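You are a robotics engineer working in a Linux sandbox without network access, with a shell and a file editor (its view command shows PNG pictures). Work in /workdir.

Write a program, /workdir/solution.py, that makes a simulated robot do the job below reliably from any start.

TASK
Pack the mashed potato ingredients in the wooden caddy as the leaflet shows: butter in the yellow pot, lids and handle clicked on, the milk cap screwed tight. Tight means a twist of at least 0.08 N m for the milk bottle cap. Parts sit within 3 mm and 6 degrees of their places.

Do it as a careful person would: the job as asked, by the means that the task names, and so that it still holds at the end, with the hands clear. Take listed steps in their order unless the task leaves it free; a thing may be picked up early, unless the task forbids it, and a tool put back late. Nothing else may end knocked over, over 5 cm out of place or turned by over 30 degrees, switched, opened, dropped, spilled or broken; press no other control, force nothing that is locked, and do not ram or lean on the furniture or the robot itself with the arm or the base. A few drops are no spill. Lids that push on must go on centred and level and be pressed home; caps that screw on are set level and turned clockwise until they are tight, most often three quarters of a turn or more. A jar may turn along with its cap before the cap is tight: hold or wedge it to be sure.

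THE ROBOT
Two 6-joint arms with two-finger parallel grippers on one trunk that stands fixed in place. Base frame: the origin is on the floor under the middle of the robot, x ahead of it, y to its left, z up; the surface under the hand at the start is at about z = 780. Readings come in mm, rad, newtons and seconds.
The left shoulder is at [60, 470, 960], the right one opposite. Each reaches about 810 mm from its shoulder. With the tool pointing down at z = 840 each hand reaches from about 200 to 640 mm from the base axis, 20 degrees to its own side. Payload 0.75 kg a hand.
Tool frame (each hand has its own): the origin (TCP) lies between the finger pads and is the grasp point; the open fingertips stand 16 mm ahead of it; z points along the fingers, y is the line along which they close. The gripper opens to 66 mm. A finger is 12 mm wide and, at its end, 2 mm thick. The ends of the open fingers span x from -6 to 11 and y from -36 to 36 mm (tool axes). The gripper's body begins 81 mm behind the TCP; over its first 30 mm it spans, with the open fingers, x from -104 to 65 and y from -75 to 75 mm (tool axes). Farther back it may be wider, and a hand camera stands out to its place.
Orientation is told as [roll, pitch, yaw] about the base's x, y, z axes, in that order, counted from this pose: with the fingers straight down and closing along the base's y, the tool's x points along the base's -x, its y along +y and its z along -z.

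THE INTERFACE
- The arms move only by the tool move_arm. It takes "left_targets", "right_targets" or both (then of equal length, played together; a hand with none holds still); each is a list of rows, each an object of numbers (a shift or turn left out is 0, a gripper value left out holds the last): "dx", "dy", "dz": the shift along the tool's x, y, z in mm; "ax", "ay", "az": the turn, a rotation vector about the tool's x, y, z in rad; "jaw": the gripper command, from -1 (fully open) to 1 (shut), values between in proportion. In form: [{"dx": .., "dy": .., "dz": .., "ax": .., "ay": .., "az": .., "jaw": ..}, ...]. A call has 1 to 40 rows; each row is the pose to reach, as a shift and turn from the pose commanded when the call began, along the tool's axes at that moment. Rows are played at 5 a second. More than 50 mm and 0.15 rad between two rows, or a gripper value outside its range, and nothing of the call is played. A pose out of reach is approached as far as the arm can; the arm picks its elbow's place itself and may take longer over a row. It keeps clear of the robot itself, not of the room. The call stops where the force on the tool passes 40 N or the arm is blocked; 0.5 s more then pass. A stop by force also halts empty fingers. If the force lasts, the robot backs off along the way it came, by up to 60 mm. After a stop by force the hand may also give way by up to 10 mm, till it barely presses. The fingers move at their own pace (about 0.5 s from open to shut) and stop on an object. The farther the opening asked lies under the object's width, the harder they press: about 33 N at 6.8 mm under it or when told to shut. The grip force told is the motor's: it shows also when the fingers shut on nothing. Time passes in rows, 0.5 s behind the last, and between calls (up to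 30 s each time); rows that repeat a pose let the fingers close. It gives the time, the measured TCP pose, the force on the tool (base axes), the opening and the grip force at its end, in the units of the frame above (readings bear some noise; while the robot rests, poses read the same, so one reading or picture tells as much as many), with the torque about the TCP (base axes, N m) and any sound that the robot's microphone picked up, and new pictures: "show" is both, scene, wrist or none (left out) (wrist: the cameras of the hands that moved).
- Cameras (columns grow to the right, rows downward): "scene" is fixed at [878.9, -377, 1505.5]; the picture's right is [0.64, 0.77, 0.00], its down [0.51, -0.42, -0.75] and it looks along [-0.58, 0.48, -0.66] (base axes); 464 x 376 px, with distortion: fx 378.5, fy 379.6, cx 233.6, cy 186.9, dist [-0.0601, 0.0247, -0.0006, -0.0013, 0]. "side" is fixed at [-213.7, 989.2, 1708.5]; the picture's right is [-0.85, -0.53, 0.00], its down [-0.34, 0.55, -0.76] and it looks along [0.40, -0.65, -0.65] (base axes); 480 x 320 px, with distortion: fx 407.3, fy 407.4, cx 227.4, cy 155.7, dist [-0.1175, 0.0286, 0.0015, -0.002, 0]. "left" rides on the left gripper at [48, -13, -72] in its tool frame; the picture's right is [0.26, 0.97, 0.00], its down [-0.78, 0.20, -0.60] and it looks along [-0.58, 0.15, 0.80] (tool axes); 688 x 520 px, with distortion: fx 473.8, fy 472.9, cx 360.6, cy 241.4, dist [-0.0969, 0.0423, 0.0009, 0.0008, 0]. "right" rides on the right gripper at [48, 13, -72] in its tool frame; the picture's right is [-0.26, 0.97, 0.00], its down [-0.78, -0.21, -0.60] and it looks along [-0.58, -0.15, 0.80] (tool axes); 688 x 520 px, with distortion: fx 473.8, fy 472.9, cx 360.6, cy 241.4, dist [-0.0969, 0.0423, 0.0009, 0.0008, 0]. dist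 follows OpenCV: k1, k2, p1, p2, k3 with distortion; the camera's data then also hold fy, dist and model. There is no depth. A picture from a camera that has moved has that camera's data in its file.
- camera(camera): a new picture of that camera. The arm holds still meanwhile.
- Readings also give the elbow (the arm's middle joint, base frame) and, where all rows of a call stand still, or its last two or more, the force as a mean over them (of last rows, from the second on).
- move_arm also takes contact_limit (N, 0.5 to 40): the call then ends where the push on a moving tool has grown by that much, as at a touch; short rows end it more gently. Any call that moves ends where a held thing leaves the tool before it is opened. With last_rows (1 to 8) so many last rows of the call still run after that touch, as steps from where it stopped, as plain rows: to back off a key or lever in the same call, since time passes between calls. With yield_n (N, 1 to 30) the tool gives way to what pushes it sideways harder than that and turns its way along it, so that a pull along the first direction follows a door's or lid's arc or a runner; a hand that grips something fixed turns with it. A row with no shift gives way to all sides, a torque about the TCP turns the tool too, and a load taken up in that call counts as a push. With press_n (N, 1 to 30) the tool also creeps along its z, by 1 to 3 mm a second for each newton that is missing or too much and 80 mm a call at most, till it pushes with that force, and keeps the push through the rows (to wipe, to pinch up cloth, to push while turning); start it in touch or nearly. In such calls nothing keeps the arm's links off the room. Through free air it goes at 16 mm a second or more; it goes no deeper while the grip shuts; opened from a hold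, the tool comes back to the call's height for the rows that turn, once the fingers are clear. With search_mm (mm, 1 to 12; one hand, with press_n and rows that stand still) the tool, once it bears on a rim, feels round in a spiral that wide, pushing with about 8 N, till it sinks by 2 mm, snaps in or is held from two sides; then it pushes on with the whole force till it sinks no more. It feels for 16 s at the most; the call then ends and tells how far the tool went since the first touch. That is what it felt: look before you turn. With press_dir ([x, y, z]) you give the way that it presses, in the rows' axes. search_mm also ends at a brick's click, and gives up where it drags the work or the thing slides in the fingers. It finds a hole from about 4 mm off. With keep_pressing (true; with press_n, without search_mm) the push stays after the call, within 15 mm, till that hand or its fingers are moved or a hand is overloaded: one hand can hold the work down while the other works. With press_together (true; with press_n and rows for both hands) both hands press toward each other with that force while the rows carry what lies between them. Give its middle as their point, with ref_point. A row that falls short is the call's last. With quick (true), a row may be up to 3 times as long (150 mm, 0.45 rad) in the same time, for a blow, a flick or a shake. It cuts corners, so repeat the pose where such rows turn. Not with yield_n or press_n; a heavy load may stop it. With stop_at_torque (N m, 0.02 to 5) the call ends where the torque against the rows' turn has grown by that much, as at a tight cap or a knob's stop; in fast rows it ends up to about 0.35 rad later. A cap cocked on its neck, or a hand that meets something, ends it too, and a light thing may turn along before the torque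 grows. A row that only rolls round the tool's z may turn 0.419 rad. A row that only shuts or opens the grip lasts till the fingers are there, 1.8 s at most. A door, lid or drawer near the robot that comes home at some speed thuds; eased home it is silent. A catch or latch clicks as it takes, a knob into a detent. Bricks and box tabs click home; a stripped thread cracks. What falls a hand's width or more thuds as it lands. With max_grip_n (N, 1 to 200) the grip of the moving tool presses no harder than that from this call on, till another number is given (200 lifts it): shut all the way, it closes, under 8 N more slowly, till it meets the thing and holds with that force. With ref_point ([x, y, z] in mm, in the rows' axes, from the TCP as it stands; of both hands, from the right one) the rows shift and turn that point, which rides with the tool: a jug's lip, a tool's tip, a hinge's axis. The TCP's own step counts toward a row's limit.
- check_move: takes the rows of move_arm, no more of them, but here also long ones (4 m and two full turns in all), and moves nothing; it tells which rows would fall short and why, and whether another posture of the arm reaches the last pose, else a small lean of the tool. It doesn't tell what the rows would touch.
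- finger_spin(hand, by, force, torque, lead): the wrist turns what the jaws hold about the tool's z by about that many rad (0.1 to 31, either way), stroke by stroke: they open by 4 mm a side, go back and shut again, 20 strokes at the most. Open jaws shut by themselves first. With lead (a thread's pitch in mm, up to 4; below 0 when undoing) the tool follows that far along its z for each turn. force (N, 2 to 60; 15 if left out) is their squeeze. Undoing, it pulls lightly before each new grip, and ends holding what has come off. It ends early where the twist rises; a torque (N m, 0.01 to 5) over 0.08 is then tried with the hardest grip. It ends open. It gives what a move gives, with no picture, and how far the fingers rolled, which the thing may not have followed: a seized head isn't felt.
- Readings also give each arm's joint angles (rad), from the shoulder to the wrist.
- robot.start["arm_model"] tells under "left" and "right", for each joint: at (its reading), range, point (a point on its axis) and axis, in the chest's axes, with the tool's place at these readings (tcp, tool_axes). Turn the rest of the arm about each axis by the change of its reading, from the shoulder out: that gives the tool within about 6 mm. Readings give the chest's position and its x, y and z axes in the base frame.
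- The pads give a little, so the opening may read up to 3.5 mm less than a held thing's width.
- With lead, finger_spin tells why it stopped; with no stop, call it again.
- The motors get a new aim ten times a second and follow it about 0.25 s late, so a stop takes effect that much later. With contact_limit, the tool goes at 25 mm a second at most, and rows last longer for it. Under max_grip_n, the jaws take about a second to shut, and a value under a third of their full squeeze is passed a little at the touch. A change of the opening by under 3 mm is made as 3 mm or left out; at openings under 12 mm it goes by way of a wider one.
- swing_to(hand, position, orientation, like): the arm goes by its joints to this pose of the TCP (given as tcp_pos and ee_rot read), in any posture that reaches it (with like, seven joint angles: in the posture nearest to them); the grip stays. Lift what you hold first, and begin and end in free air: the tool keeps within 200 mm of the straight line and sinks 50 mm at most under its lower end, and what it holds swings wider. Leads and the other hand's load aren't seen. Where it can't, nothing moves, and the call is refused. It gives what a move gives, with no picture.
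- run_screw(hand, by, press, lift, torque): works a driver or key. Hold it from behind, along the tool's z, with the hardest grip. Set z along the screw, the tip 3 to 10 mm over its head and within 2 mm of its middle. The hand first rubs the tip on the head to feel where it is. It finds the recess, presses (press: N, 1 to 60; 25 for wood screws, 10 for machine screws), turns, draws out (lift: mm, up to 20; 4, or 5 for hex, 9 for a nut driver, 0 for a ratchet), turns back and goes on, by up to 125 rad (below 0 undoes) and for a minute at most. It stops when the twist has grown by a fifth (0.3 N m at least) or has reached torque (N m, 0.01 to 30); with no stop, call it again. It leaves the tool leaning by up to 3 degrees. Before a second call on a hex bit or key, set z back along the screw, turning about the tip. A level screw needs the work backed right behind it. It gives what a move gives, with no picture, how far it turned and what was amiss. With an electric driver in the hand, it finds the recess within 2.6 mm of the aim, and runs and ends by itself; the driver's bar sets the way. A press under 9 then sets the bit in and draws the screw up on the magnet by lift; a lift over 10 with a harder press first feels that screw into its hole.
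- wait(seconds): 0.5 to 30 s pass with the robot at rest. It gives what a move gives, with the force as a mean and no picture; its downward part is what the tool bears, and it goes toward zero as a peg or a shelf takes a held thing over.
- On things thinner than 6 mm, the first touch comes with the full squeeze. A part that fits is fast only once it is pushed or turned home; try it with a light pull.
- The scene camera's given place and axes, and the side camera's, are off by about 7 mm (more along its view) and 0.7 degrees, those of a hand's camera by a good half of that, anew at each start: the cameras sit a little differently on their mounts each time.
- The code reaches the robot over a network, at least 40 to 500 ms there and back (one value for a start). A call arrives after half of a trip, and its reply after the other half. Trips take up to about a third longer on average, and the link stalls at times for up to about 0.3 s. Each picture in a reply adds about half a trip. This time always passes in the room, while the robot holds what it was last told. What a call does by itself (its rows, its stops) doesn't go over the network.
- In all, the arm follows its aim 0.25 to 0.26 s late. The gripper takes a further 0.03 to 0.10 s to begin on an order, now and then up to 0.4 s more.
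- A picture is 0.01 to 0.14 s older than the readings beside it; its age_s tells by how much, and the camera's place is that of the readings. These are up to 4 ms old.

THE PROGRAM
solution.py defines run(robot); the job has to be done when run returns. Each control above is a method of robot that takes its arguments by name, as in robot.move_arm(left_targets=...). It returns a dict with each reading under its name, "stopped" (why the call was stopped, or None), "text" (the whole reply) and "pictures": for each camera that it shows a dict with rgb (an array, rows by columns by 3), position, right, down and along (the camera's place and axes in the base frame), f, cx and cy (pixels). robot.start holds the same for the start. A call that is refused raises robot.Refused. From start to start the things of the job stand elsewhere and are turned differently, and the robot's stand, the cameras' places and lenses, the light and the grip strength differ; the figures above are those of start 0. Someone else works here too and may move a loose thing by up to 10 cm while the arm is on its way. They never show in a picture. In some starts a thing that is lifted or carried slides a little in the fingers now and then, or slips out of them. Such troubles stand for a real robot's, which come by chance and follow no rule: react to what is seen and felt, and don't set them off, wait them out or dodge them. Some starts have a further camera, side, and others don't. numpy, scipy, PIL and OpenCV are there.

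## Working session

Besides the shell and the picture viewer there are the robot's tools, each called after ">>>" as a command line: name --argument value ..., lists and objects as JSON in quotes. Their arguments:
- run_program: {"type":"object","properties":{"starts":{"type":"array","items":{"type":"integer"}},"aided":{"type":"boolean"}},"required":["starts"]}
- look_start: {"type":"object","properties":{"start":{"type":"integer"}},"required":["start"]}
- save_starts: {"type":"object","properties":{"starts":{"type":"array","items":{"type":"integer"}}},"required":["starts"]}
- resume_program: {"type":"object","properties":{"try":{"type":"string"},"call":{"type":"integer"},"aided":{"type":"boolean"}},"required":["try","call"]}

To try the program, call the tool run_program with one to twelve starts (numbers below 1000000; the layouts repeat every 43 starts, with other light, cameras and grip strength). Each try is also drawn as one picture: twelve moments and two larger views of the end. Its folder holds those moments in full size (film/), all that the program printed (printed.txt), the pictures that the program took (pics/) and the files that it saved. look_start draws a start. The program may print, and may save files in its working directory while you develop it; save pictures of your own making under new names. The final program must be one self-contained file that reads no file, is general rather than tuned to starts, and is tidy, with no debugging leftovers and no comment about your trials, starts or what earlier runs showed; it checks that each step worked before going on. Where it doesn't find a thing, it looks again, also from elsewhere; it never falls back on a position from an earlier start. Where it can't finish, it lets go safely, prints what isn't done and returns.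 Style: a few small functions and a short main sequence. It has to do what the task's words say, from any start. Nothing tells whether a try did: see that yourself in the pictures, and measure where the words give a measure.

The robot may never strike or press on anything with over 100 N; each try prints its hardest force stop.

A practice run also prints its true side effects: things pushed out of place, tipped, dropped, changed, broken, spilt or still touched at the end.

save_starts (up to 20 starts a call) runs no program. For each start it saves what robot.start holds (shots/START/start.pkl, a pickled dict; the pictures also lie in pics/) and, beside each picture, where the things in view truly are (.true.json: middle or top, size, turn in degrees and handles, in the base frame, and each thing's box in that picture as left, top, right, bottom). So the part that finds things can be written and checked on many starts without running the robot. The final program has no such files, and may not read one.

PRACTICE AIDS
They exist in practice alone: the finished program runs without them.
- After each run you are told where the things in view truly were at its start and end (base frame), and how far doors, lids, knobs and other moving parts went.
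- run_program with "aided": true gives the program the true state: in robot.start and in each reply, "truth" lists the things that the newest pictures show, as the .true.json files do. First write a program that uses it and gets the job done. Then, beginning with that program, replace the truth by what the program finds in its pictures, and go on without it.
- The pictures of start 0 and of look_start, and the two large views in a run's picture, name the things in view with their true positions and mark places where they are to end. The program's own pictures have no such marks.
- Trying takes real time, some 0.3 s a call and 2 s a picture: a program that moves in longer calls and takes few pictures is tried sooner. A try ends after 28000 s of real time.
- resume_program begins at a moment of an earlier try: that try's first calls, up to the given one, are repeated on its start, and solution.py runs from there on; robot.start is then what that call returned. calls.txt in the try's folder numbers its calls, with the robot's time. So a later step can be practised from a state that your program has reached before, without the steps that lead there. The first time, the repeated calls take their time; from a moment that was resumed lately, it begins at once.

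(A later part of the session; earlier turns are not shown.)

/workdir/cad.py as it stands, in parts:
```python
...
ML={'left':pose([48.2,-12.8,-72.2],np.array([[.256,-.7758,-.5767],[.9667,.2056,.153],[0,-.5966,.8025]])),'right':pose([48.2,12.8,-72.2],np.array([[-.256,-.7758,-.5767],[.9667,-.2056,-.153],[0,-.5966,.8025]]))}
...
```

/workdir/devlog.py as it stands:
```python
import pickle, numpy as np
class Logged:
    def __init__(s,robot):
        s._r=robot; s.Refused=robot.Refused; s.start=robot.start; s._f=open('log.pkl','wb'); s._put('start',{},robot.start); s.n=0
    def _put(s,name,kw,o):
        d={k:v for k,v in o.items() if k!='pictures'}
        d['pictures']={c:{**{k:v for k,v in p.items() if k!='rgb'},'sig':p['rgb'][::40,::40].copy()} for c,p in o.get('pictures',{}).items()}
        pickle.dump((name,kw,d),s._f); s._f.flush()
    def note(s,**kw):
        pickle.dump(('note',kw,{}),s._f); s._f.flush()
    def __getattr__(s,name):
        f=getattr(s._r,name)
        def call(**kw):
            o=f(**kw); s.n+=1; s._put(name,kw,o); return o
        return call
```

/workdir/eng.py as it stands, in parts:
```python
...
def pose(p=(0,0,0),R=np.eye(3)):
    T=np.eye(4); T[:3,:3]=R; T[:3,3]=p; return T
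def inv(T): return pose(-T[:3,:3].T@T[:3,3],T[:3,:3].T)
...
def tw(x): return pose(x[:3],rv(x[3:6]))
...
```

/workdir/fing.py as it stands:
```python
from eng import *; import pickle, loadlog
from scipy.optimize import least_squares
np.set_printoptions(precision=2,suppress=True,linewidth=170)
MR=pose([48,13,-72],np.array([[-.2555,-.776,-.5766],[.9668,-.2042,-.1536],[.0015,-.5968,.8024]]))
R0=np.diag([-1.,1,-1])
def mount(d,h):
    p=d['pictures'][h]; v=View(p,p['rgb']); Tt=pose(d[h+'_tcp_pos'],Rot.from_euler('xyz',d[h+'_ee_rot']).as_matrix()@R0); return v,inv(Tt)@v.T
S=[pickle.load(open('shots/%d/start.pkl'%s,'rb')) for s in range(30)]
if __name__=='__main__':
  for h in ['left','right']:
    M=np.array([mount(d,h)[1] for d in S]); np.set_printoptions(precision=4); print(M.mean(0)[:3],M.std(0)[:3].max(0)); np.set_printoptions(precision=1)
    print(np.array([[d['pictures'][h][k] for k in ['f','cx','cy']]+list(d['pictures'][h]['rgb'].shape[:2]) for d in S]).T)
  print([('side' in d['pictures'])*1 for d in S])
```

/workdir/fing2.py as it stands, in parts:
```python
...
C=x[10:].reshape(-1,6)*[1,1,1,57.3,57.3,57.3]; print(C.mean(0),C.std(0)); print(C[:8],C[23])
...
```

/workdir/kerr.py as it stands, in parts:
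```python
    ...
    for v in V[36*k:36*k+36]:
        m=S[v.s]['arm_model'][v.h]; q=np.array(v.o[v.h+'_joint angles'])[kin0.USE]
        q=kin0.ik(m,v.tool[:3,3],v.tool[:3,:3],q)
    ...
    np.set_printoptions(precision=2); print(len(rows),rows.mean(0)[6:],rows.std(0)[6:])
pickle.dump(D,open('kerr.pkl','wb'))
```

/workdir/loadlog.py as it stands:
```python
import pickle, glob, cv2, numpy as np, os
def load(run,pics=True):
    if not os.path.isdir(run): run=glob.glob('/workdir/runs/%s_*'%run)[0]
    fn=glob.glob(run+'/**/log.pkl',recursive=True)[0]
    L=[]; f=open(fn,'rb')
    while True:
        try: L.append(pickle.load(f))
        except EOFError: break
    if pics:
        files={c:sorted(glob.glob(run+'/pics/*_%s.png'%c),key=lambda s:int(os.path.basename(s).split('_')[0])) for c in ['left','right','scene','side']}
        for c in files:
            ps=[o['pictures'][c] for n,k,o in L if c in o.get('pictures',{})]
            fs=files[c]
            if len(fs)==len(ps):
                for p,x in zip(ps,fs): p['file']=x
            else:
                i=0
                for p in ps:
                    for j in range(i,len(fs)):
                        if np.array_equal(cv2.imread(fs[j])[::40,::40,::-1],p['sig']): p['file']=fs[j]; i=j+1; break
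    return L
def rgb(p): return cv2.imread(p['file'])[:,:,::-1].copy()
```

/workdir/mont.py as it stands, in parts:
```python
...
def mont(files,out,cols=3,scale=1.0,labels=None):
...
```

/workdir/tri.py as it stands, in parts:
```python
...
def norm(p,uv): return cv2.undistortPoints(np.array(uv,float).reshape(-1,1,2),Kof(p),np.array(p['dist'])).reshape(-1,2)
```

```bash
cd /workdir; cat > kfit.py <<'E'
from fing import *; import kin0
D=pickle.load(open('kerr.pkl','rb'))
def feats(m,q):
    P,O,ax,pt=kin0.fk(m,q,full=True); gz=np.array([0,0,-1.])
    masses=[(1,(pt[1]+pt[2])/2,.9),(2,(pt[2]+pt[4])/2,.9),(5,pt[4]+O[:,2]*75-O[:,0]*12,.9)]
    return np.array([sum(ax[j]@np.cross(c-pt[j],gz)*mm*9.81/1000 for l,c,mm in masses if l>=j) for j in range(6)])
def pred(m,d,x,sel):
    p={}; a=0
    for k,n,sd in sel: p[k]=x[a:a+n]*sd; a+=n
    q=d['q']+p['off']; tau=d['tau']
    if 'sag' in p: q=q+np.array([0,p['sag'][0],p['sag'][1],p['sag'][2],p['sag'][3],0])*tau
    if 'gain' in p: q=q+p['gain']*(d['q']-d['qm'])
    if 'sin' in p: q=q+p['sin'][:6]*np.sin(d['q'])+p['sin'][6:]*np.cos(d['q'])
    P,O,ax,pt=kin0.fk(m,q,full=True)
    if 'len' in p: P=P+p['len'][0]*(pt[2]-pt[1])/306+p['len'][1]*(pt[4]-pt[2])/300+p['len'][2]*O[:,2]
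    T=pose(P,O)
    if 'baset' in p: T=pose(p['baset'])@T
    if 'baser' in p: c=pose(pt[1]); T=c@tw(np.r_[0,0,0,p['baser'],0])@inv(c)@T
    if 'mount' in p: T=T@tw(p['mount']*[1,1,1,.005,.005,.005])
    return T
O=('off',6,.05);SG=('sag',4,.01);BT=('baset',3,5);BR=('baser',2,.02);MO=('mount',6,.5);LE=('len',3,3);GA=('gain',6,.02);SI=('sin',12,.02)
for k in range(4):
    d=[x for x in D if x['k']==k and x['qual']>.42 and x['n']>90]; m=S[d[0]['s']]['arm_model'][d[0]['h']]; qm=np.mean([x['q'] for x in d],0)
    for x in d: x['tau']=feats(m,x['q']); x['qm']=qm
    print('--',k)
    for sel in [[O,MO],[O,MO,SG],[O,MO,BT],[O,MO,BT,BR],[O,MO,SG,BT],[O,MO,SG,BT,BR],[O,MO,SG,BT,BR,LE],[O,MO,SG,BT,BR,GA]]:
        def res(x,raw=False):
            r=[]
            for e in d:
                E=inv(e['Tt'])@pred(m,e,x,sel); r.append(np.r_[E[:3,3],Rot.from_matrix(E[:3,:3]).as_rotvec()*57.3])
            r=np.array(r)
            return r if raw else np.r_[(r/[.3,.3,.3,.1,.1,.1]).ravel(),x]
        n=sum(s[1] for s in sel); r=least_squares(res,np.zeros(n),loss='soft_l1'); a=0; s=''
        for kk,n,sd in sel:
            if kk not in('mount',): s+=' %s %s'%(kk,np.round(r.x[a:a+n]*sd*(57.3 if kk in('off','baser','sag') else 1),2 if kk!='gain' else 3).tolist())
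            a+=n
        print('%4d'%r.cost,np.median(np.abs(res(r.x,True)),0)*1.48,s.replace(', ',' '))
E
time python3 kfit.py
```

```text
-- 0
 182 [0.41 0.88 1.02 0.17 0.15 0.04]  off [-0.12 0.44 -0.93 -1.04 1.58 2.94]
 160 [0.38 0.74 0.7  0.18 0.19 0.05]  off [-0.13 0.86 -1.02 -1.05 1.58 2.93] sag [-0.05 0.01 -0.39 0.62]
 102 [0.22 0.38 0.63 0.11 0.13 0.04]  off [0.28 0.03 -0.44 -1.03 1.59 3.33] baset [4.57 0.12 -1.6]
  82 [0.24 0.31 0.48 0.1  0.11 0.05]  off [0.29 -0.19 -0.58 -1.17 1.72 3.37] baset [4.08 -0.01 -1.79] baser [0.08 0.39]
 100 [0.29 0.36 0.63 0.1  0.12 0.04]  off [0.31 0.04 0.55 -1.02 1.64 3.36] sag [-0.0 -0.26 0.2 0.06] baset [4.78 0.34 -1.67]
  81 [0.26 0.29 0.44 0.1  0.11 0.04]  off [0.27 -0.21 -0.64 -1.17 1.73 3.35] sag [-0.0 0.0 -0.24 -0.0] baset [3.85 0.05 -1.95] baser [0.14 0.45]
  81 [0.27 0.29 0.45 0.1  0.11 0.04]  off [0.27 -0.14 -0.61 -1.17 1.75 3.35] sag [-0.01 -0.02 -0.3 -0.12] baset [3.93 -0.0 -2.55] baser [0.16 0.47] len [0.24 -0.39 -0.52]
  80 [0.28 0.31 0.41 0.1  0.1  0.03]  off [0.26 0.36 -1.24 -1.17 1.71 3.34] sag [-0.09 0.15 -0.2 -0.36] baset [3.63 0.19 -1.75] baser [0.13 0.45] gain [-0.001 0.008 0.0 0.0 -0.002 -0.0]
-- 1
 174 [0.48 0.56 1.14 0.1  0.14 0.11]  off [0.74 -0.0 0.63 -0.73 -2.51 5.9]
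 145 [0.53 0.5  0.43 0.09 0.19 0.1 ]  off [0.73 -0.62 -0.63 -0.7 -2.43 5.88] sag [0.07 0.32 0.42 -0.05]
 108 [0.43 0.39 0.6  0.07 0.1  0.09]  off [0.24 0.55 -0.1 -0.72 -2.4 5.41] baset [-6.68 -0.23 1.16]
  64 [0.25 0.25 0.44 0.08 0.04 0.05]  off [0.24 0.87 -0.04 -0.42 -2.48 5.39] baset [-5.53 -1.04 0.73] baser [0.09 -0.61]
  98 [0.36 0.31 0.66 0.1  0.08 0.09]  off [0.19 0.49 -2.19 -0.77 -2.41 5.37] sag [0.01 0.51 -0.36 0.08] baset [-7.07 -0.02 0.59]
  63 [0.24 0.21 0.43 0.08 0.05 0.05]  off [0.25 0.78 0.49 -0.41 -2.45 5.4] sag [0.01 -0.13 0.15 0.3] baset [-5.31 -0.97 0.46] baser [0.12 -0.65]
  57 [0.14 0.19 0.4  0.09 0.03 0.05]  off [0.23 0.81 -0.22 -0.43 -2.27 5.38] sag [-0.01 0.01 -0.12 0.04] baset [-6.27 -1.87 -1.29] baser [-0.01 -0.53] len [1.78 -0.0 -0.19]
  55 [0.21 0.21 0.37 0.08 0.04 0.05]  off [0.27 0.28 -0.3 -0.43 -2.3 5.42] sag [0.09 -0.01 -0.11 0.14] baset [-5.77 -1.8 0.68] baser [0.07 -0.58] gain [0.0 -0.002 0.007 -0.001 0.004 0.0]
-- 2
 463 [1.58 2.06 1.31 0.49 0.31 0.11]  off [-2.74 0.37 -1.0 4.03 3.56 1.3]
 404 [1.19 2.08 0.74 0.37 0.26 0.09]  off [-2.76 1.43 -1.81 4.05 3.58 1.28] sag [-0.12 0.18 -0.78 0.53]
 181 [0.32 0.56 0.93 0.13 0.12 0.13]  off [-1.42 -0.49 0.21 4.17 3.35 2.54] baset [13.29 2.9 -0.84]
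 128 [0.25 0.48 0.6  0.1  0.14 0.1 ]  off [-1.34 -0.57 0.16 3.85 3.27 2.66] baset [12.58 2.96 0.13] baser [-0.18 0.58]
 172 [0.29 0.53 0.86 0.1  0.13 0.13]  off [-1.38 -0.54 2.15 4.21 3.37 2.57] sag [0.0 -0.49 0.51 0.05] baset [13.81 2.98 -0.58]
 127 [0.22 0.47 0.65 0.09 0.12 0.1 ]  off [-1.32 -0.57 0.45 3.85 3.27 2.69] sag [0.01 -0.06 0.39 0.25] baset [12.93 2.83 0.49] baser [-0.31 0.48]
 118 [0.27 0.44 0.5  0.09 0.13 0.09]  off [-1.31 -0.5 0.11 3.86 3.37 2.69] sag [-0.01 -0.0 0.17 -0.1] baset [12.6 3.27 -0.83] baser [-0.21 0.55] len [1.15 -0.2 -4.42]
 124 [0.33 0.44 0.64 0.09 0.11 0.12]  off [-1.31 -1.73 0.99 3.82 3.4 2.72] sag [0.16 -0.2 -0.26 0.26] baset [13.47 2.31 0.05] baser [-0.33 0.46] gain [0.003 -0.012 0.0 -0.008 -0.002 0.001]
-- 3
 196 [0.51 0.73 0.72 0.1  0.12 0.14]  off [0.02 0.31 -0.4 0.06 -0.24 0.67]
 185 [0.52 0.67 0.64 0.13 0.12 0.15]  off [0.03 -0.02 0.82 0.05 -0.19 0.68] sag [0.04 -0.33 0.03 0.51]
 183 [0.38 0.69 0.75 0.12 0.14 0.17]  off [-0.07 0.56 -0.22 0.06 -0.67 0.56] baset [-1.29 -0.03 4.02]
 182 [0.39 0.65 0.79 0.11 0.1  0.18]  off [-0.07 0.73 -0.2 0.04 -0.73 0.57] baset [-1.37 -0.02 4.21] baser [0.17 -0.06]
 179 [0.49 0.74 0.6  0.13 0.13 0.14]  off [-0.07 0.27 0.57 0.06 -0.51 0.57] sag [0.03 -0.22 0.11 0.54] baset [-1.09 0.36 3.02]
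 177 [0.42 0.67 0.56 0.13 0.1  0.15]  off [-0.06 0.46 0.15 0.0 -0.58 0.59] sag [0.04 -0.1 0.29 0.53] baset [-1.08 0.55 3.05] baser [0.31 -0.14]
 167 [0.38 0.76 0.6  0.12 0.09 0.14]  off [-0.06 0.68 -0.51 0.02 -0.44 0.59] sag [-0.0 0.02 0.14 0.18] baset [-1.99 -0.67 1.37] baser [0.17 -0.03] len [2.35 -0.31 0.58]
 169 [0.29 0.69 0.65 0.13 0.09 0.17]  off [-0.04 0.86 -1.14 0.03 -0.5 0.6] sag [0.0 0.15 -0.01 0.1] baset [-1.75 -0.8 3.68] baser [0.22 -0.07] gain [-0.001 0.007 0.007 -0.002 0.002 0.001]
real	1m15.336s
user	1m12.534s
sys	0m0.171s
```

```bash
cd /workdir
cat > ck.py <<'E'
import numpy as np, cv2
from scipy.spatial.transform import Rotation as Rot
R0=np.diag([-1.,1,-1])
def rv(v): return cv2.Rodrigues(np.asarray(v,float))[0]
def pose(p=(0,0,0),R=np.eye(3)):
    T=np.eye(4); T[:3,:3]=R; T[:3,3]=p; return T
def inv(T): return pose(-T[:3,:3].T@T[:3,3],T[:3,:3].T)
def Rz(a): c,s=np.cos(a),np.sin(a); return np.array([[c,-s,0],[s,c,0],[0,0,1]])
def Ry(a): c,s=np.cos(a),np.sin(a); return np.array([[c,0,s],[0,1,0],[-s,0,c]])
L1,L2,L3=305.9,300.,199.7
def FK(a,S):
    R1=Rz(a[0]); R3=R1@Ry(a[1]+a[2]); R=R3@Rz(a[3])@Ry(a[4])@Rz(a[5])
    return pose(S+L1*(R1@Ry(a[1]))[:,2]+L2*R3[:,2]+L3*R[:,2],R)
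def IK(T,S):
    w=T[:3,3]-L3*T[:3,2]-S; d=min(np.linalg.norm(w),L1+L2-1e-3); a0=np.arctan2(w[1],w[0])
    a2=np.arccos((d*d-L1*L1-L2*L2)/(2*L1*L2)); a1=np.arctan2(np.hypot(*w[:2]),w[2])-np.arctan2(L2*np.sin(a2),L1+L2*np.cos(a2))
    R=(Rz(a0)@Ry(a1+a2)).T@T[:3,:3]
    return np.array([a0,a1,a2,np.arctan2(R[1,2],R[0,2]),np.arccos(R[2,2]),np.arctan2(R[2,1],-R[2,0])])
def JAC(a,S):
    T=FK(a,S); J=[]
    for e in np.eye(6):
        U=FK(a+e*1e-4,S); J.append(np.r_[U[:3,3]-T[:3,3],Rot.from_matrix(U[:3,:3]@T[:3,:3].T).as_rotvec()]*1e4)
    return np.array(J).T
SH={'left':np.array([60,470,960.]),'right':np.array([60,-470,960.])}
def read(o,h): return pose(o[h+'_tcp_pos'],Rot.from_euler('xyz',o[h+'_ee_rot']).as_matrix()@R0)
def row(D): return dict(zip(['dx','dy','dz','ax','ay','az'],map(float,np.r_[D[:3,3],Rot.from_matrix(D[:3,:3]).as_rotvec()])))
E
cat > e2.py <<'E'
def run(robot):
    robot=Logged(robot); h='right'; S=SH[h]; C=[read(robot.start,h)]
    def go(As,tag):
        Ts=[FK(a,S) for a in As]; o=robot.move_arm(right_targets=[row(inv(C[0])@T) for T in Ts]); C[0]=Ts[-1]; robot.note(tag=tag,a=As[-1]); return o
    def far(a):
        a0=IK(C[0],S); go([a0+(a-a0)*min(k/20,1) for k in range(1,23)],'far')
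    for p in ([380,-120,940],[420,-20,940]):
        a=IK(pose(p,R0),S); far(a)
        d=np.array([1,1,1,2,2,2])*1e-3
        for k in list(range(0,31,3))+list(range(27,-31,-3))+list(range(-27,1,3)): go([a+d*k]*3,'sweep')
        for i in range(3): robot.wait(seconds=1); robot.note(tag='wait',a=a)
        for sg in (1,-1):
          for amp,hold in ((20,1),(20,2),(12,2)):
            go([a+sg*d*30]*2+[a]*3,'pre')
            go([a+d*amp*(1-i/8)*(-1)**i for i in range(8) for _ in range(hold)]+[a]*3,'dither %d %d'%(amp,hold))
        for n in (1,2,3,5):
            go([a+d*40]*4,'pre'); go([a]*n,'settle %d'%n); robot.wait(seconds=1); robot.note(tag='wait',a=a)
E
cat ck.py devlog.py e2.py > solution.py
```

```text
(no output)
```

>>> run_program --starts '[2]'

```text
start 2: the program crashed; ended at 63 s after 47 calls; force stops 0; side effects: none; picture: runs/006_start2/film.png
truly, at the start (base frame, mm): long divider middle [510.0, -180.0, 811.0], turned -90.0 degrees; short divider middle [465.0, -180.0, 811.0], turned -90.0 degrees; short divider middle [420.0, -180.0, 811.0], turned -90.0 degrees; garlic pot middle [315.0, 499.0, 820.0], turned -2.0 degrees; celery leaves pot middle [303.0, 390.0, 820.0], turned -90.0 degrees; cream cheese pot middle [303.0, 305.0, 820.0], turned -90.0 degrees; butter pot middle [393.0, 475.0, 820.0], turned -90.0 degrees; butter cube middle [393.0, 390.0, 804.0], turned -78.0 degrees; small milk bottle middle [313.0, -95.0, 837.0], turned -90.0 degrees; salt shaker middle [358.0, -220.0, 823.0], turned -90.0 degrees; pepper shaker middle [278.0, -337.0, 811.0], turned -5.0 degrees; purple pot lid middle [483.0, 390.0, 798.0], turned -90.0 degrees; green pot lid middle [393.0, 305.0, 798.0], turned -90.0 degrees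; blue pot lid middle [483.0, 475.0, 798.0], turned -90.0 degrees; yellow pot lid middle [483.0, 305.0, 798.0], turned -90.0 degrees; milk bottle cap middle [298.0, -165.0, 799.0], turned -90.0 degrees
truly, at the end (base frame, mm): long divider middle [510.0, -180.0, 811.0], turned -90.0 degrees; short divider middle [465.0, -180.0, 811.0], turned -90.0 degrees; short divider middle [420.0, -180.0, 811.0], turned -90.0 degrees; garlic pot middle [315.0, 499.0, 820.0], turned -2.0 degrees; celery leaves pot middle [303.0, 390.0, 820.0], turned -90.0 degrees; cream cheese pot middle [303.0, 305.0, 820.0], turned -90.0 degrees; butter pot middle [393.0, 475.0, 820.0], turned -90.0 degrees; butter cube middle [393.0, 390.0, 804.0], turned -78.0 degrees; small milk bottle middle [367.0, -125.0, 837.0], turned -90.0 degrees; salt shaker middle [358.0, -220.0, 823.0], turned -90.0 degrees; pepper shaker middle [278.0, -337.0, 811.0], turned -5.0 degrees; purple pot lid middle [483.0, 390.0, 798.0], turned -90.0 degrees; green pot lid middle [393.0, 305.0, 798.0], turned -90.0 degrees; blue pot lid middle [483.0, 475.0, 798.0], turned -90.0 degrees; yellow pot lid middle [483.0, 305.0, 798.0], turned -90.0 degrees; milk bottle cap middle [298.0, -165.0, 799.0], turned -90.0 degrees
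Traceback (most recent call last):
  File "solution.py", line 56, in run
    go([a+d*amp*(1-i/8)*(-1)**i for i in range(8) for _ in range(hold)]+[a]*3,'dither %d %d'%(amp,hold))
    ~~^^^^^^^^^^^^^^^^^^^^^^^^^^^^^^^^^^^^^^^^^^^^^^^^^^^^^^^^^^^^^^^^^^^^^^^^^^^^^^^^^^^^^^^^^^^^^^^^^^
  File "solution.py", line 45, in go
    Ts=[FK(a,S) for a in As]; o=robot.move_arm(right_targets=[row(inv(C[0])@T) for T in Ts]); C[0]=Ts[-1]; robot.note(tag=tag,a=As[-1]); return o
                                ~~~~~~~~~~~~~~^^^^^^^^^^^^^^^^^^^^^^^^^^^^^^^^^^^^^^^^^^^^^^
  File "solution.py", line 40, in call
    o=f(**kw); s.n+=1; s._put(name,kw,o); return o
Refused: row 2 steps farther than a row can; nothing moved
```

```bash
cd /workdir; cat > an2.py <<'E'
from ck import *; import loadlog,sys
np.set_printoptions(precision=1,suppress=True,linewidth=170,formatter={'float':lambda x:'%6.1f'%x})
L=loadlog.load(sys.argv[1],False); h='right'; S=SH[h]; n0=0
for i,(n,k,o) in enumerate(L):
    if n=='note':
        o=L[i-1][2]; a=IK(read(o,h),S); J=JAC(a,S); tau=J.T@np.r_[np.array(o.get(h+'_mean force',o[h+'_force']))/1000,o[h+'_torque']]
        if k['tag']=='far': a0=k['a']; n0=0
        n0+=1
        if k['tag']=='pre' or (k['tag']=='sweep' and n0%2): continue
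        print('%-12s'%k['tag'],'%4.0f'%((k['a']-a0)[0]*1000),(k['a']-a)*1000,'tau*10',tau*10)
E
python3 an2.py $(ls -d runs/*_start2 | tail -1)
```

```text
far             0 [  -4.0  -24.0    8.0   -2.3   -2.2   -0.4] tau*10 [  -0.2   -3.0  -18.8   -0.3  -12.8    0.1]
sweep           0 [  -3.7  -22.9    6.5   -2.3   -1.9   -1.1] tau*10 [   0.7   -0.8  -16.6    0.4  -11.9    0.0]
sweep           6 [   1.0  -16.5    6.8    2.3    2.4    4.4] tau*10 [  -1.7   -2.4  -12.9   -1.4  -10.0   -0.7]
sweep          12 [   3.4   -8.7    0.9   -2.0    5.8    5.9] tau*10 [  -0.4   -2.2   -9.3   -0.5   -7.0   -0.3]
sweep          18 [   3.8   -1.4    4.1    0.6    9.6    6.5] tau*10 [  -1.2   -3.9  -11.2   -0.2   -7.7   -0.0]
sweep          24 [   5.2    3.4   10.0   -1.1    2.5    6.2] tau*10 [  -1.6   -6.6  -10.0   -0.9   -5.5   -0.0]
sweep          30 [   1.8   10.0    3.9    4.2    6.2    1.3] tau*10 [  -1.9   -1.8   -0.3   -0.8   -0.1   -0.1]
sweep          24 [  -4.8    4.2   -2.5   -1.2   -6.6   -2.7] tau*10 [   1.6    4.9   11.7    0.5    6.6    0.3]
sweep          18 [  -2.4   -4.0   -3.2   -1.5   -4.8   -2.4] tau*10 [   1.1    3.9    7.5    0.9    4.7   -0.0]
sweep          12 [   0.3   -9.1   -7.4   -7.0   -4.3    4.5] tau*10 [   1.4    7.3   11.3    0.5    6.0    0.2]
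sweep           6 [  -1.9  -14.3   -9.5   -6.3    1.4   -3.1] tau*10 [   2.0    5.5    1.4    1.1   -0.7    0.1]
sweep           0 [  -3.9  -19.2  -11.9   -3.8   -0.6   -4.7] tau*10 [  -0.0   10.7    8.5    0.2    2.1    0.2]
sweep          -6 [  -1.9  -21.9  -10.7   -7.0    6.2   -2.1] tau*10 [   0.8    6.9   -0.5    0.6   -2.9    0.1]
sweep         -12 [  -2.0  -22.6   -8.9   -6.2    0.2   -2.2] tau*10 [   1.2    7.8    0.9    1.0   -2.2    0.1]
sweep         -18 [  -3.7  -22.5   -5.8   -3.5   -3.0   -6.2] tau*10 [   0.4   11.7    9.2    0.4    1.4   -0.5]
sweep         -24 [  -3.1  -25.1   -7.4   -3.8   -3.3   -5.1] tau*10 [   0.8   12.7    8.5    1.1    1.2    0.3]
sweep         -30 [  -4.0  -28.1   -5.9   -4.3   -7.5   -8.3] tau*10 [   1.0   10.2    7.9    1.0    2.2    0.3]
sweep         -24 [   2.1  -16.1   -1.8   -2.5    8.7    3.8] tau*10 [   0.1   -0.8  -12.3   -0.7   -9.7   -0.0]
sweep         -18 [   2.5   -9.4   -0.9    1.8    7.6    4.7] tau*10 [  -0.4   -2.1  -11.7   -0.7   -8.9   -0.1]
sweep         -12 [   4.5   -3.8   -0.7    1.3    8.6    6.3] tau*10 [  -2.6   -5.1  -14.6   -1.4   -9.7   -0.1]
sweep          -6 [   3.4    3.6   -0.4   -0.9    5.0    4.2] tau*10 [  -1.3   -1.2   -3.4   -0.9   -2.9    0.0]
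sweep           0 [   4.6    9.0   -0.1   -3.4   12.4    3.5] tau*10 [  -0.2   -5.3   -8.2   -0.1   -4.7    0.1]
wait            0 [   3.7    9.2   -1.6   -2.0   12.4    2.3] tau*10 [  -1.4   -5.2   -7.3   -0.8   -4.0    0.2]
wait            0 [   3.7    9.8   -4.1   -2.8   13.5    2.4] tau*10 [  -0.6   -4.3   -6.8   -0.6   -4.2   -0.2]
wait            0 [   3.1    9.2   -3.6   -3.0    8.0    1.8] tau*10 [  -0.4   -0.9    0.4   -0.0   -0.1   -0.0]
```

```bash
cd /workdir; cat > e2.py <<'E'
def run(robot):
    robot=Logged(robot); h='right'; S=SH[h]; C=[read(robot.start,h)]
    def go(As,tag):
        Ts=[FK(a,S) for a in As]; o=robot.move_arm(right_targets=[row(inv(C[0])@T) for T in Ts]); C[0]=Ts[-1]; robot.note(tag=tag,a=As[-1]); return o
    def far(a):
        a0=IK(C[0],S); go([a0+(a-a0)*min(k/20,1) for k in range(1,23)],'far')
    for p in ([400,-120,960],):
        a=IK(pose(p,R0),S); far(a)
        d=np.array([1,1,1,1,1,1])*1e-3
        go([a-d*10,a-d*20,a-d*30]+[a-d*40]*3,'pre')
        for k in range(-40,0,4): go([a+d*k]*1,'pre')
        for k in range(0,16,1): go([a+d*k]*3,'fine')
        for i in range(5): robot.wait(seconds=1); robot.note(tag='wait',a=a+d*15)
        d=np.array([.4,1.4,.8,.4,.6,.5])*1e-3
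        for sg in (1,-1):
          for amp,hold in ((20,1),(20,2),(12,2)):
            go([a+sg*d*15,a+sg*d*30]+[a+sg*d*15]+[a]*3,'pre')
            go([a+d*amp*(1-i/8)*(-1)**i for i in range(8) for _ in range(hold)]+[a]*3,'dither %d %d'%(amp,hold))
        for n in (1,2,3,5):
            go([a+d*20]+[a+d*40]*4,'pre'); go([a]*n,'settle %d'%n); robot.wait(seconds=1); robot.note(tag='wait',a=a)
E
cat ck.py devlog.py e2.py > solution.py
```

```text
(no output)
```

>>> run_program --starts '[2]' --aided true

```text
start 2: the program ran to its end; ended at 97 s after 57 calls; force stops 0; side effects: none; picture: runs/007_start2/film.png
truly, at the start (base frame, mm): long divider middle [510.0, -180.0, 811.0], turned -90.0 degrees; short divider middle [465.0, -180.0, 811.0], turned -90.0 degrees; short divider middle [420.0, -180.0, 811.0], turned -90.0 degrees; garlic pot middle [315.0, 499.0, 820.0], turned -2.0 degrees; celery leaves pot middle [303.0, 390.0, 820.0], turned -90.0 degrees; cream cheese pot middle [303.0, 305.0, 820.0], turned -90.0 degrees; butter pot middle [393.0, 475.0, 820.0], turned -90.0 degrees; butter cube middle [393.0, 390.0, 804.0], turned -78.0 degrees; small milk bottle middle [313.0, -95.0, 837.0], turned -90.0 degrees; salt shaker middle [358.0, -220.0, 823.0], turned -90.0 degrees; pepper shaker middle [278.0, -337.0, 811.0], turned -5.0 degrees; purple pot lid middle [483.0, 390.0, 798.0], turned -90.0 degrees; green pot lid middle [393.0, 305.0, 798.0], turned -90.0 degrees; blue pot lid middle [483.0, 475.0, 798.0], turned -90.0 degrees; yellow pot lid middle [483.0, 305.0, 798.0], turned -90.0 degrees; milk bottle cap middle [298.0, -165.0, 799.0], turned -90.0 degrees
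truly, at the end (base frame, mm): long divider middle [510.0, -180.0, 811.0], turned -90.0 degrees; short divider middle [465.0, -180.0, 811.0], turned -90.0 degrees; short divider middle [420.0, -180.0, 811.0], turned -90.0 degrees; garlic pot middle [315.0, 499.0, 820.0], turned -2.0 degrees; celery leaves pot middle [303.0, 390.0, 820.0], turned -90.0 degrees; cream cheese pot middle [303.0, 305.0, 820.0], turned -90.0 degrees; butter pot middle [393.0, 475.0, 820.0], turned -90.0 degrees; butter cube middle [393.0, 390.0, 804.0], turned -78.0 degrees; small milk bottle middle [313.0, -95.0, 837.0], turned -90.0 degrees; salt shaker middle [358.0, -220.0, 823.0], turned -90.0 degrees; pepper shaker middle [278.0, -337.0, 811.0], turned -5.0 degrees; purple pot lid middle [483.0, 390.0, 798.0], turned -90.0 degrees; green pot lid middle [393.0, 305.0, 798.0], turned -90.0 degrees; blue pot lid middle [483.0, 475.0, 798.0], turned -90.0 degrees; yellow pot lid middle [483.0, 305.0, 798.0], turned -90.0 degrees; milk bottle cap middle [298.0, -165.0, 799.0], turned -90.0 degrees
```

```bash
cd /workdir; python3 an2.py $(ls -d runs/*_start2 | tail -1) | cut -c1-62
```

```text
far             0 [  -5.2    4.8    8.2   -1.3   -4.5   -2.1] 
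fine            0 [   5.9   14.2    7.2   -3.4    2.0    8.5] 
fine            1 [   4.4   13.9    6.9   -2.4    2.7    7.0] 
fine            2 [   3.1   14.5    5.4   -1.3    5.3    3.6] 
fine            3 [   2.9   14.0    6.1   -0.3    5.2    3.4] 
fine            4 [   1.5   14.7    0.2    0.5    3.5    1.9] 
fine            5 [   0.7   15.0    1.4    3.0    3.6    1.0] 
fine            6 [   2.5   11.6    2.6   -4.0    4.1    1.7] 
fine            7 [   3.5   12.9    2.0   -3.0    6.3    4.7] 
fine            8 [   2.7   14.5   -0.8   -0.7    1.9    1.9] 
fine            9 [   1.8   13.8    1.0   -1.2    2.5    1.2] 
fine           10 [  -0.5   14.0    0.6    1.1    4.2   -1.3] 
fine           11 [  -0.5   10.7    0.2    1.9    1.1   -0.2] 
fine           12 [   0.7   10.8    1.9    1.4    0.9    0.2] 
fine           13 [   1.0   11.8    1.5   -1.2    2.7    0.9] 
fine           14 [   2.0   12.0    1.9   -0.3    2.4    2.0] 
fine           15 [   2.1   13.7   -0.0    0.7    5.5    1.2] 
wait           15 [   2.1   12.4    0.7   -0.1    4.0    1.3] 
wait           15 [   1.6   14.1   -2.8   -0.1    5.8    1.9] 
wait           15 [   1.1   12.9   -1.8    0.5    3.9    1.2] 
wait           15 [   1.0   11.2   -1.0    0.5    4.8    1.1] 
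wait           15 [   0.8   11.3   -2.2    0.5    5.9    1.0] 
dither 20 1     0 [  -3.0  -14.4   -4.3   -3.2    1.8   -2.4] 
dither 20 2     0 [   1.6   -8.1   -2.9   -2.2    3.2    2.0] 
dither 12 2     0 [  -2.1   -9.1   -3.8   -1.6    4.5   -1.9] 
dither 20 1     0 [  -0.2    0.9   -4.2   -5.1   -1.6    2.5] 
dither 20 2     0 [   1.0   -6.7   -6.5   -2.3    2.6    3.4] 
dither 12 2     0 [  -1.5   -0.1   -0.2   -3.6   -0.4   -1.0] 
settle 1        0 [  -1.2  -29.6   -2.2   -5.5   -8.5    2.0] 
wait            0 [  -1.2  -26.6    0.5   -1.8   -5.0    1.3] 
settle 2        0 [  -6.5  -21.9  -11.1   -4.3   -3.0   -3.6] 
wait            0 [  -4.8  -20.7   -9.7   -5.5   -1.4   -1.8] 
settle 3        0 [  -4.4  -21.3  -16.3   -7.0    1.6   -1.0] 
wait            0 [  -3.8  -20.1  -14.8   -7.0    1.7   -0.5] 
settle 5        0 [  -4.1  -25.2   -8.1   -4.9   -4.8   -0.0] 
wait            0 [  -4.2  -24.3   -6.2   -4.1   -5.6   -0.3] 
```

```bash
cd /workdir; python3 - <<'E'
import loadlog
L=loadlog.load('runs/007_start2',False)
for i,(n,k,o) in enumerate(L):
    if n=='note' and k['tag'] in('fine','wait') and i<75:
        o=L[i-1][2]; print(k['tag'],o['time'],o['right_tcp_pos'],o['right_ee_rot'],o['right_joint angles'],o['right_mean force'],o['left_tcp_pos'])
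E
```

```text
fine 17.0 [403.0, -120.1, 969.1] [0.019, -0.014, 0.002] [0.794, 0.461, 0.0, 1.22, 0.003, 1.436, 0.792] [0.51, 0.46, 1.38] [397.8, 218.1, 1008.3]
fine 18.3 [401.9, -119.5, 968.1] [0.017, -0.012, 0.002] [0.796, 0.463, 0.0, 1.222, 0.003, 1.436, 0.794] [0.28, 0.26, 1.25] [397.8, 218.0, 1008.3]
fine 19.5 [400.9, -118.9, 967.1] [0.016, -0.011, 0.0] [0.798, 0.464, 0.0, 1.223, 0.003, 1.436, 0.796] [0.11, -0.36, 1.15] [397.8, 218.0, 1008.3]
fine 20.7 [400.3, -118.7, 966.3] [0.014, -0.009, 0.0] [0.799, 0.466, 0.0, 1.223, 0.003, 1.436, 0.798] [0.0, 0.11, 1.38] [397.8, 218.0, 1008.3]
fine 22.0 [397.9, -119.4, 964.1] [0.007, -0.002, 0.0] [0.803, 0.466, 0.0, 1.229, 0.003, 1.44, 0.801] [-0.25, -0.13, 0.54] [397.8, 218.0, 1008.3]
fine 23.3 [397.4, -119.1, 963.8] [0.005, -0.002, 0.0] [0.803, 0.466, 0.0, 1.23, 0.003, 1.44, 0.803] [0.08, -0.5, 0.79] [397.8, 218.0, 1008.3]
fine 24.5 [396.5, -118.3, 961.7] [0.007, 0.007, -0.002] [0.803, 0.471, 0.0, 1.23, 0.01, 1.442, 0.803] [-1.5, -1.38, 0.27] [397.8, 218.0, 1008.3]
fine 25.7 [396.4, -118.4, 961.4] [0.007, 0.007, 0.0] [0.803, 0.471, 0.0, 1.23, 0.01, 1.442, 0.803] [-0.73, -0.68, 0.17] [397.8, 218.0, 1008.3]
fine 27.0 [394.6, -119.4, 960.6] [0.0, 0.012, -0.002] [0.805, 0.471, 0.0, 1.234, 0.01, 1.445, 0.805] [-1.39, -1.5, 0.2] [397.8, 218.0, 1008.3]
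fine 28.3 [393.8, -118.5, 960.0] [0.0, 0.014, -0.002] [0.806, 0.471, 0.0, 1.234, 0.01, 1.445, 0.806] [0.64, 0.37, 1.03] [397.8, 218.0, 1008.3]
fine 29.5 [392.7, -117.7, 959.2] [-0.002, 0.014, -0.002] [0.81, 0.471, 0.0, 1.236, 0.01, 1.445, 0.808] [1.21, 0.78, 2.07] [397.8, 218.0, 1008.3]
fine 30.8 [391.5, -118.2, 956.7] [-0.009, 0.021, -0.001] [0.81, 0.478, 0.0, 1.236, 0.01, 1.45, 0.81] [-2.51, -2.6, -0.22] [397.8, 218.0, 1008.3]
fine 32.1 [391.3, -118.1, 956.5] [-0.009, 0.023, -0.002] [0.812, 0.478, 0.0, 1.236, 0.01, 1.45, 0.812] [-0.54, -0.86, 0.7] [397.8, 218.0, 1008.3]
fine 33.4 [390.4, -117.5, 956.1] [-0.007, 0.026, -0.002] [0.812, 0.478, 0.0, 1.237, 0.016, 1.45, 0.812] [0.38, 1.12, 1.53] [397.8, 218.0, 1008.2]
fine 34.7 [390.1, -117.8, 955.5] [-0.009, 0.028, -0.002] [0.812, 0.478, 0.0, 1.239, 0.016, 1.45, 0.812] [1.4, 1.34, 1.63] [397.8, 218.0, 1008.2]
fine 36.0 [389.6, -117.7, 955.0] [-0.009, 0.028, -0.003] [0.813, 0.478, 0.0, 1.239, 0.016, 1.45, 0.813] [0.52, 0.22, 0.93] [397.8, 218.0, 1008.2]
wait 37.6 [389.4, -117.7, 954.6] [-0.01, 0.03, -0.003] [0.813, 0.478, 0.0, 1.241, 0.016, 1.45, 0.813] [0.44, 0.15, 0.98] [397.8, 218.0, 1008.2]
wait 39.4 [388.9, -117.9, 954.4] [-0.01, 0.03, -0.002] [0.813, 0.48, 0.0, 1.241, 0.016, 1.45, 0.813] [0.04, -0.19, 0.67] [397.8, 218.0, 1008.2]
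wait 41.1 [388.7, -117.9, 954.1] [-0.012, 0.031, -0.002] [0.813, 0.48, 0.0, 1.243, 0.016, 1.45, 0.813] [0.04, -0.35, 0.93] [397.8, 218.0, 1008.2]
wait 42.7 [388.9, -117.6, 953.5] [-0.012, 0.031, -0.002] [0.813, 0.48, 0.0, 1.243, 0.016, 1.45, 0.813] [-0.23, -0.59, 0.58] [397.8, 218.0, 1008.2]
wait 44.4 [388.8, -117.6, 953.2] [-0.012, 0.031, -0.002] [0.815, 0.48, 0.0, 1.243, 0.016, 1.45, 0.813] [-0.25, -0.48, 0.4] [397.8, 218.0, 1008.2]
```

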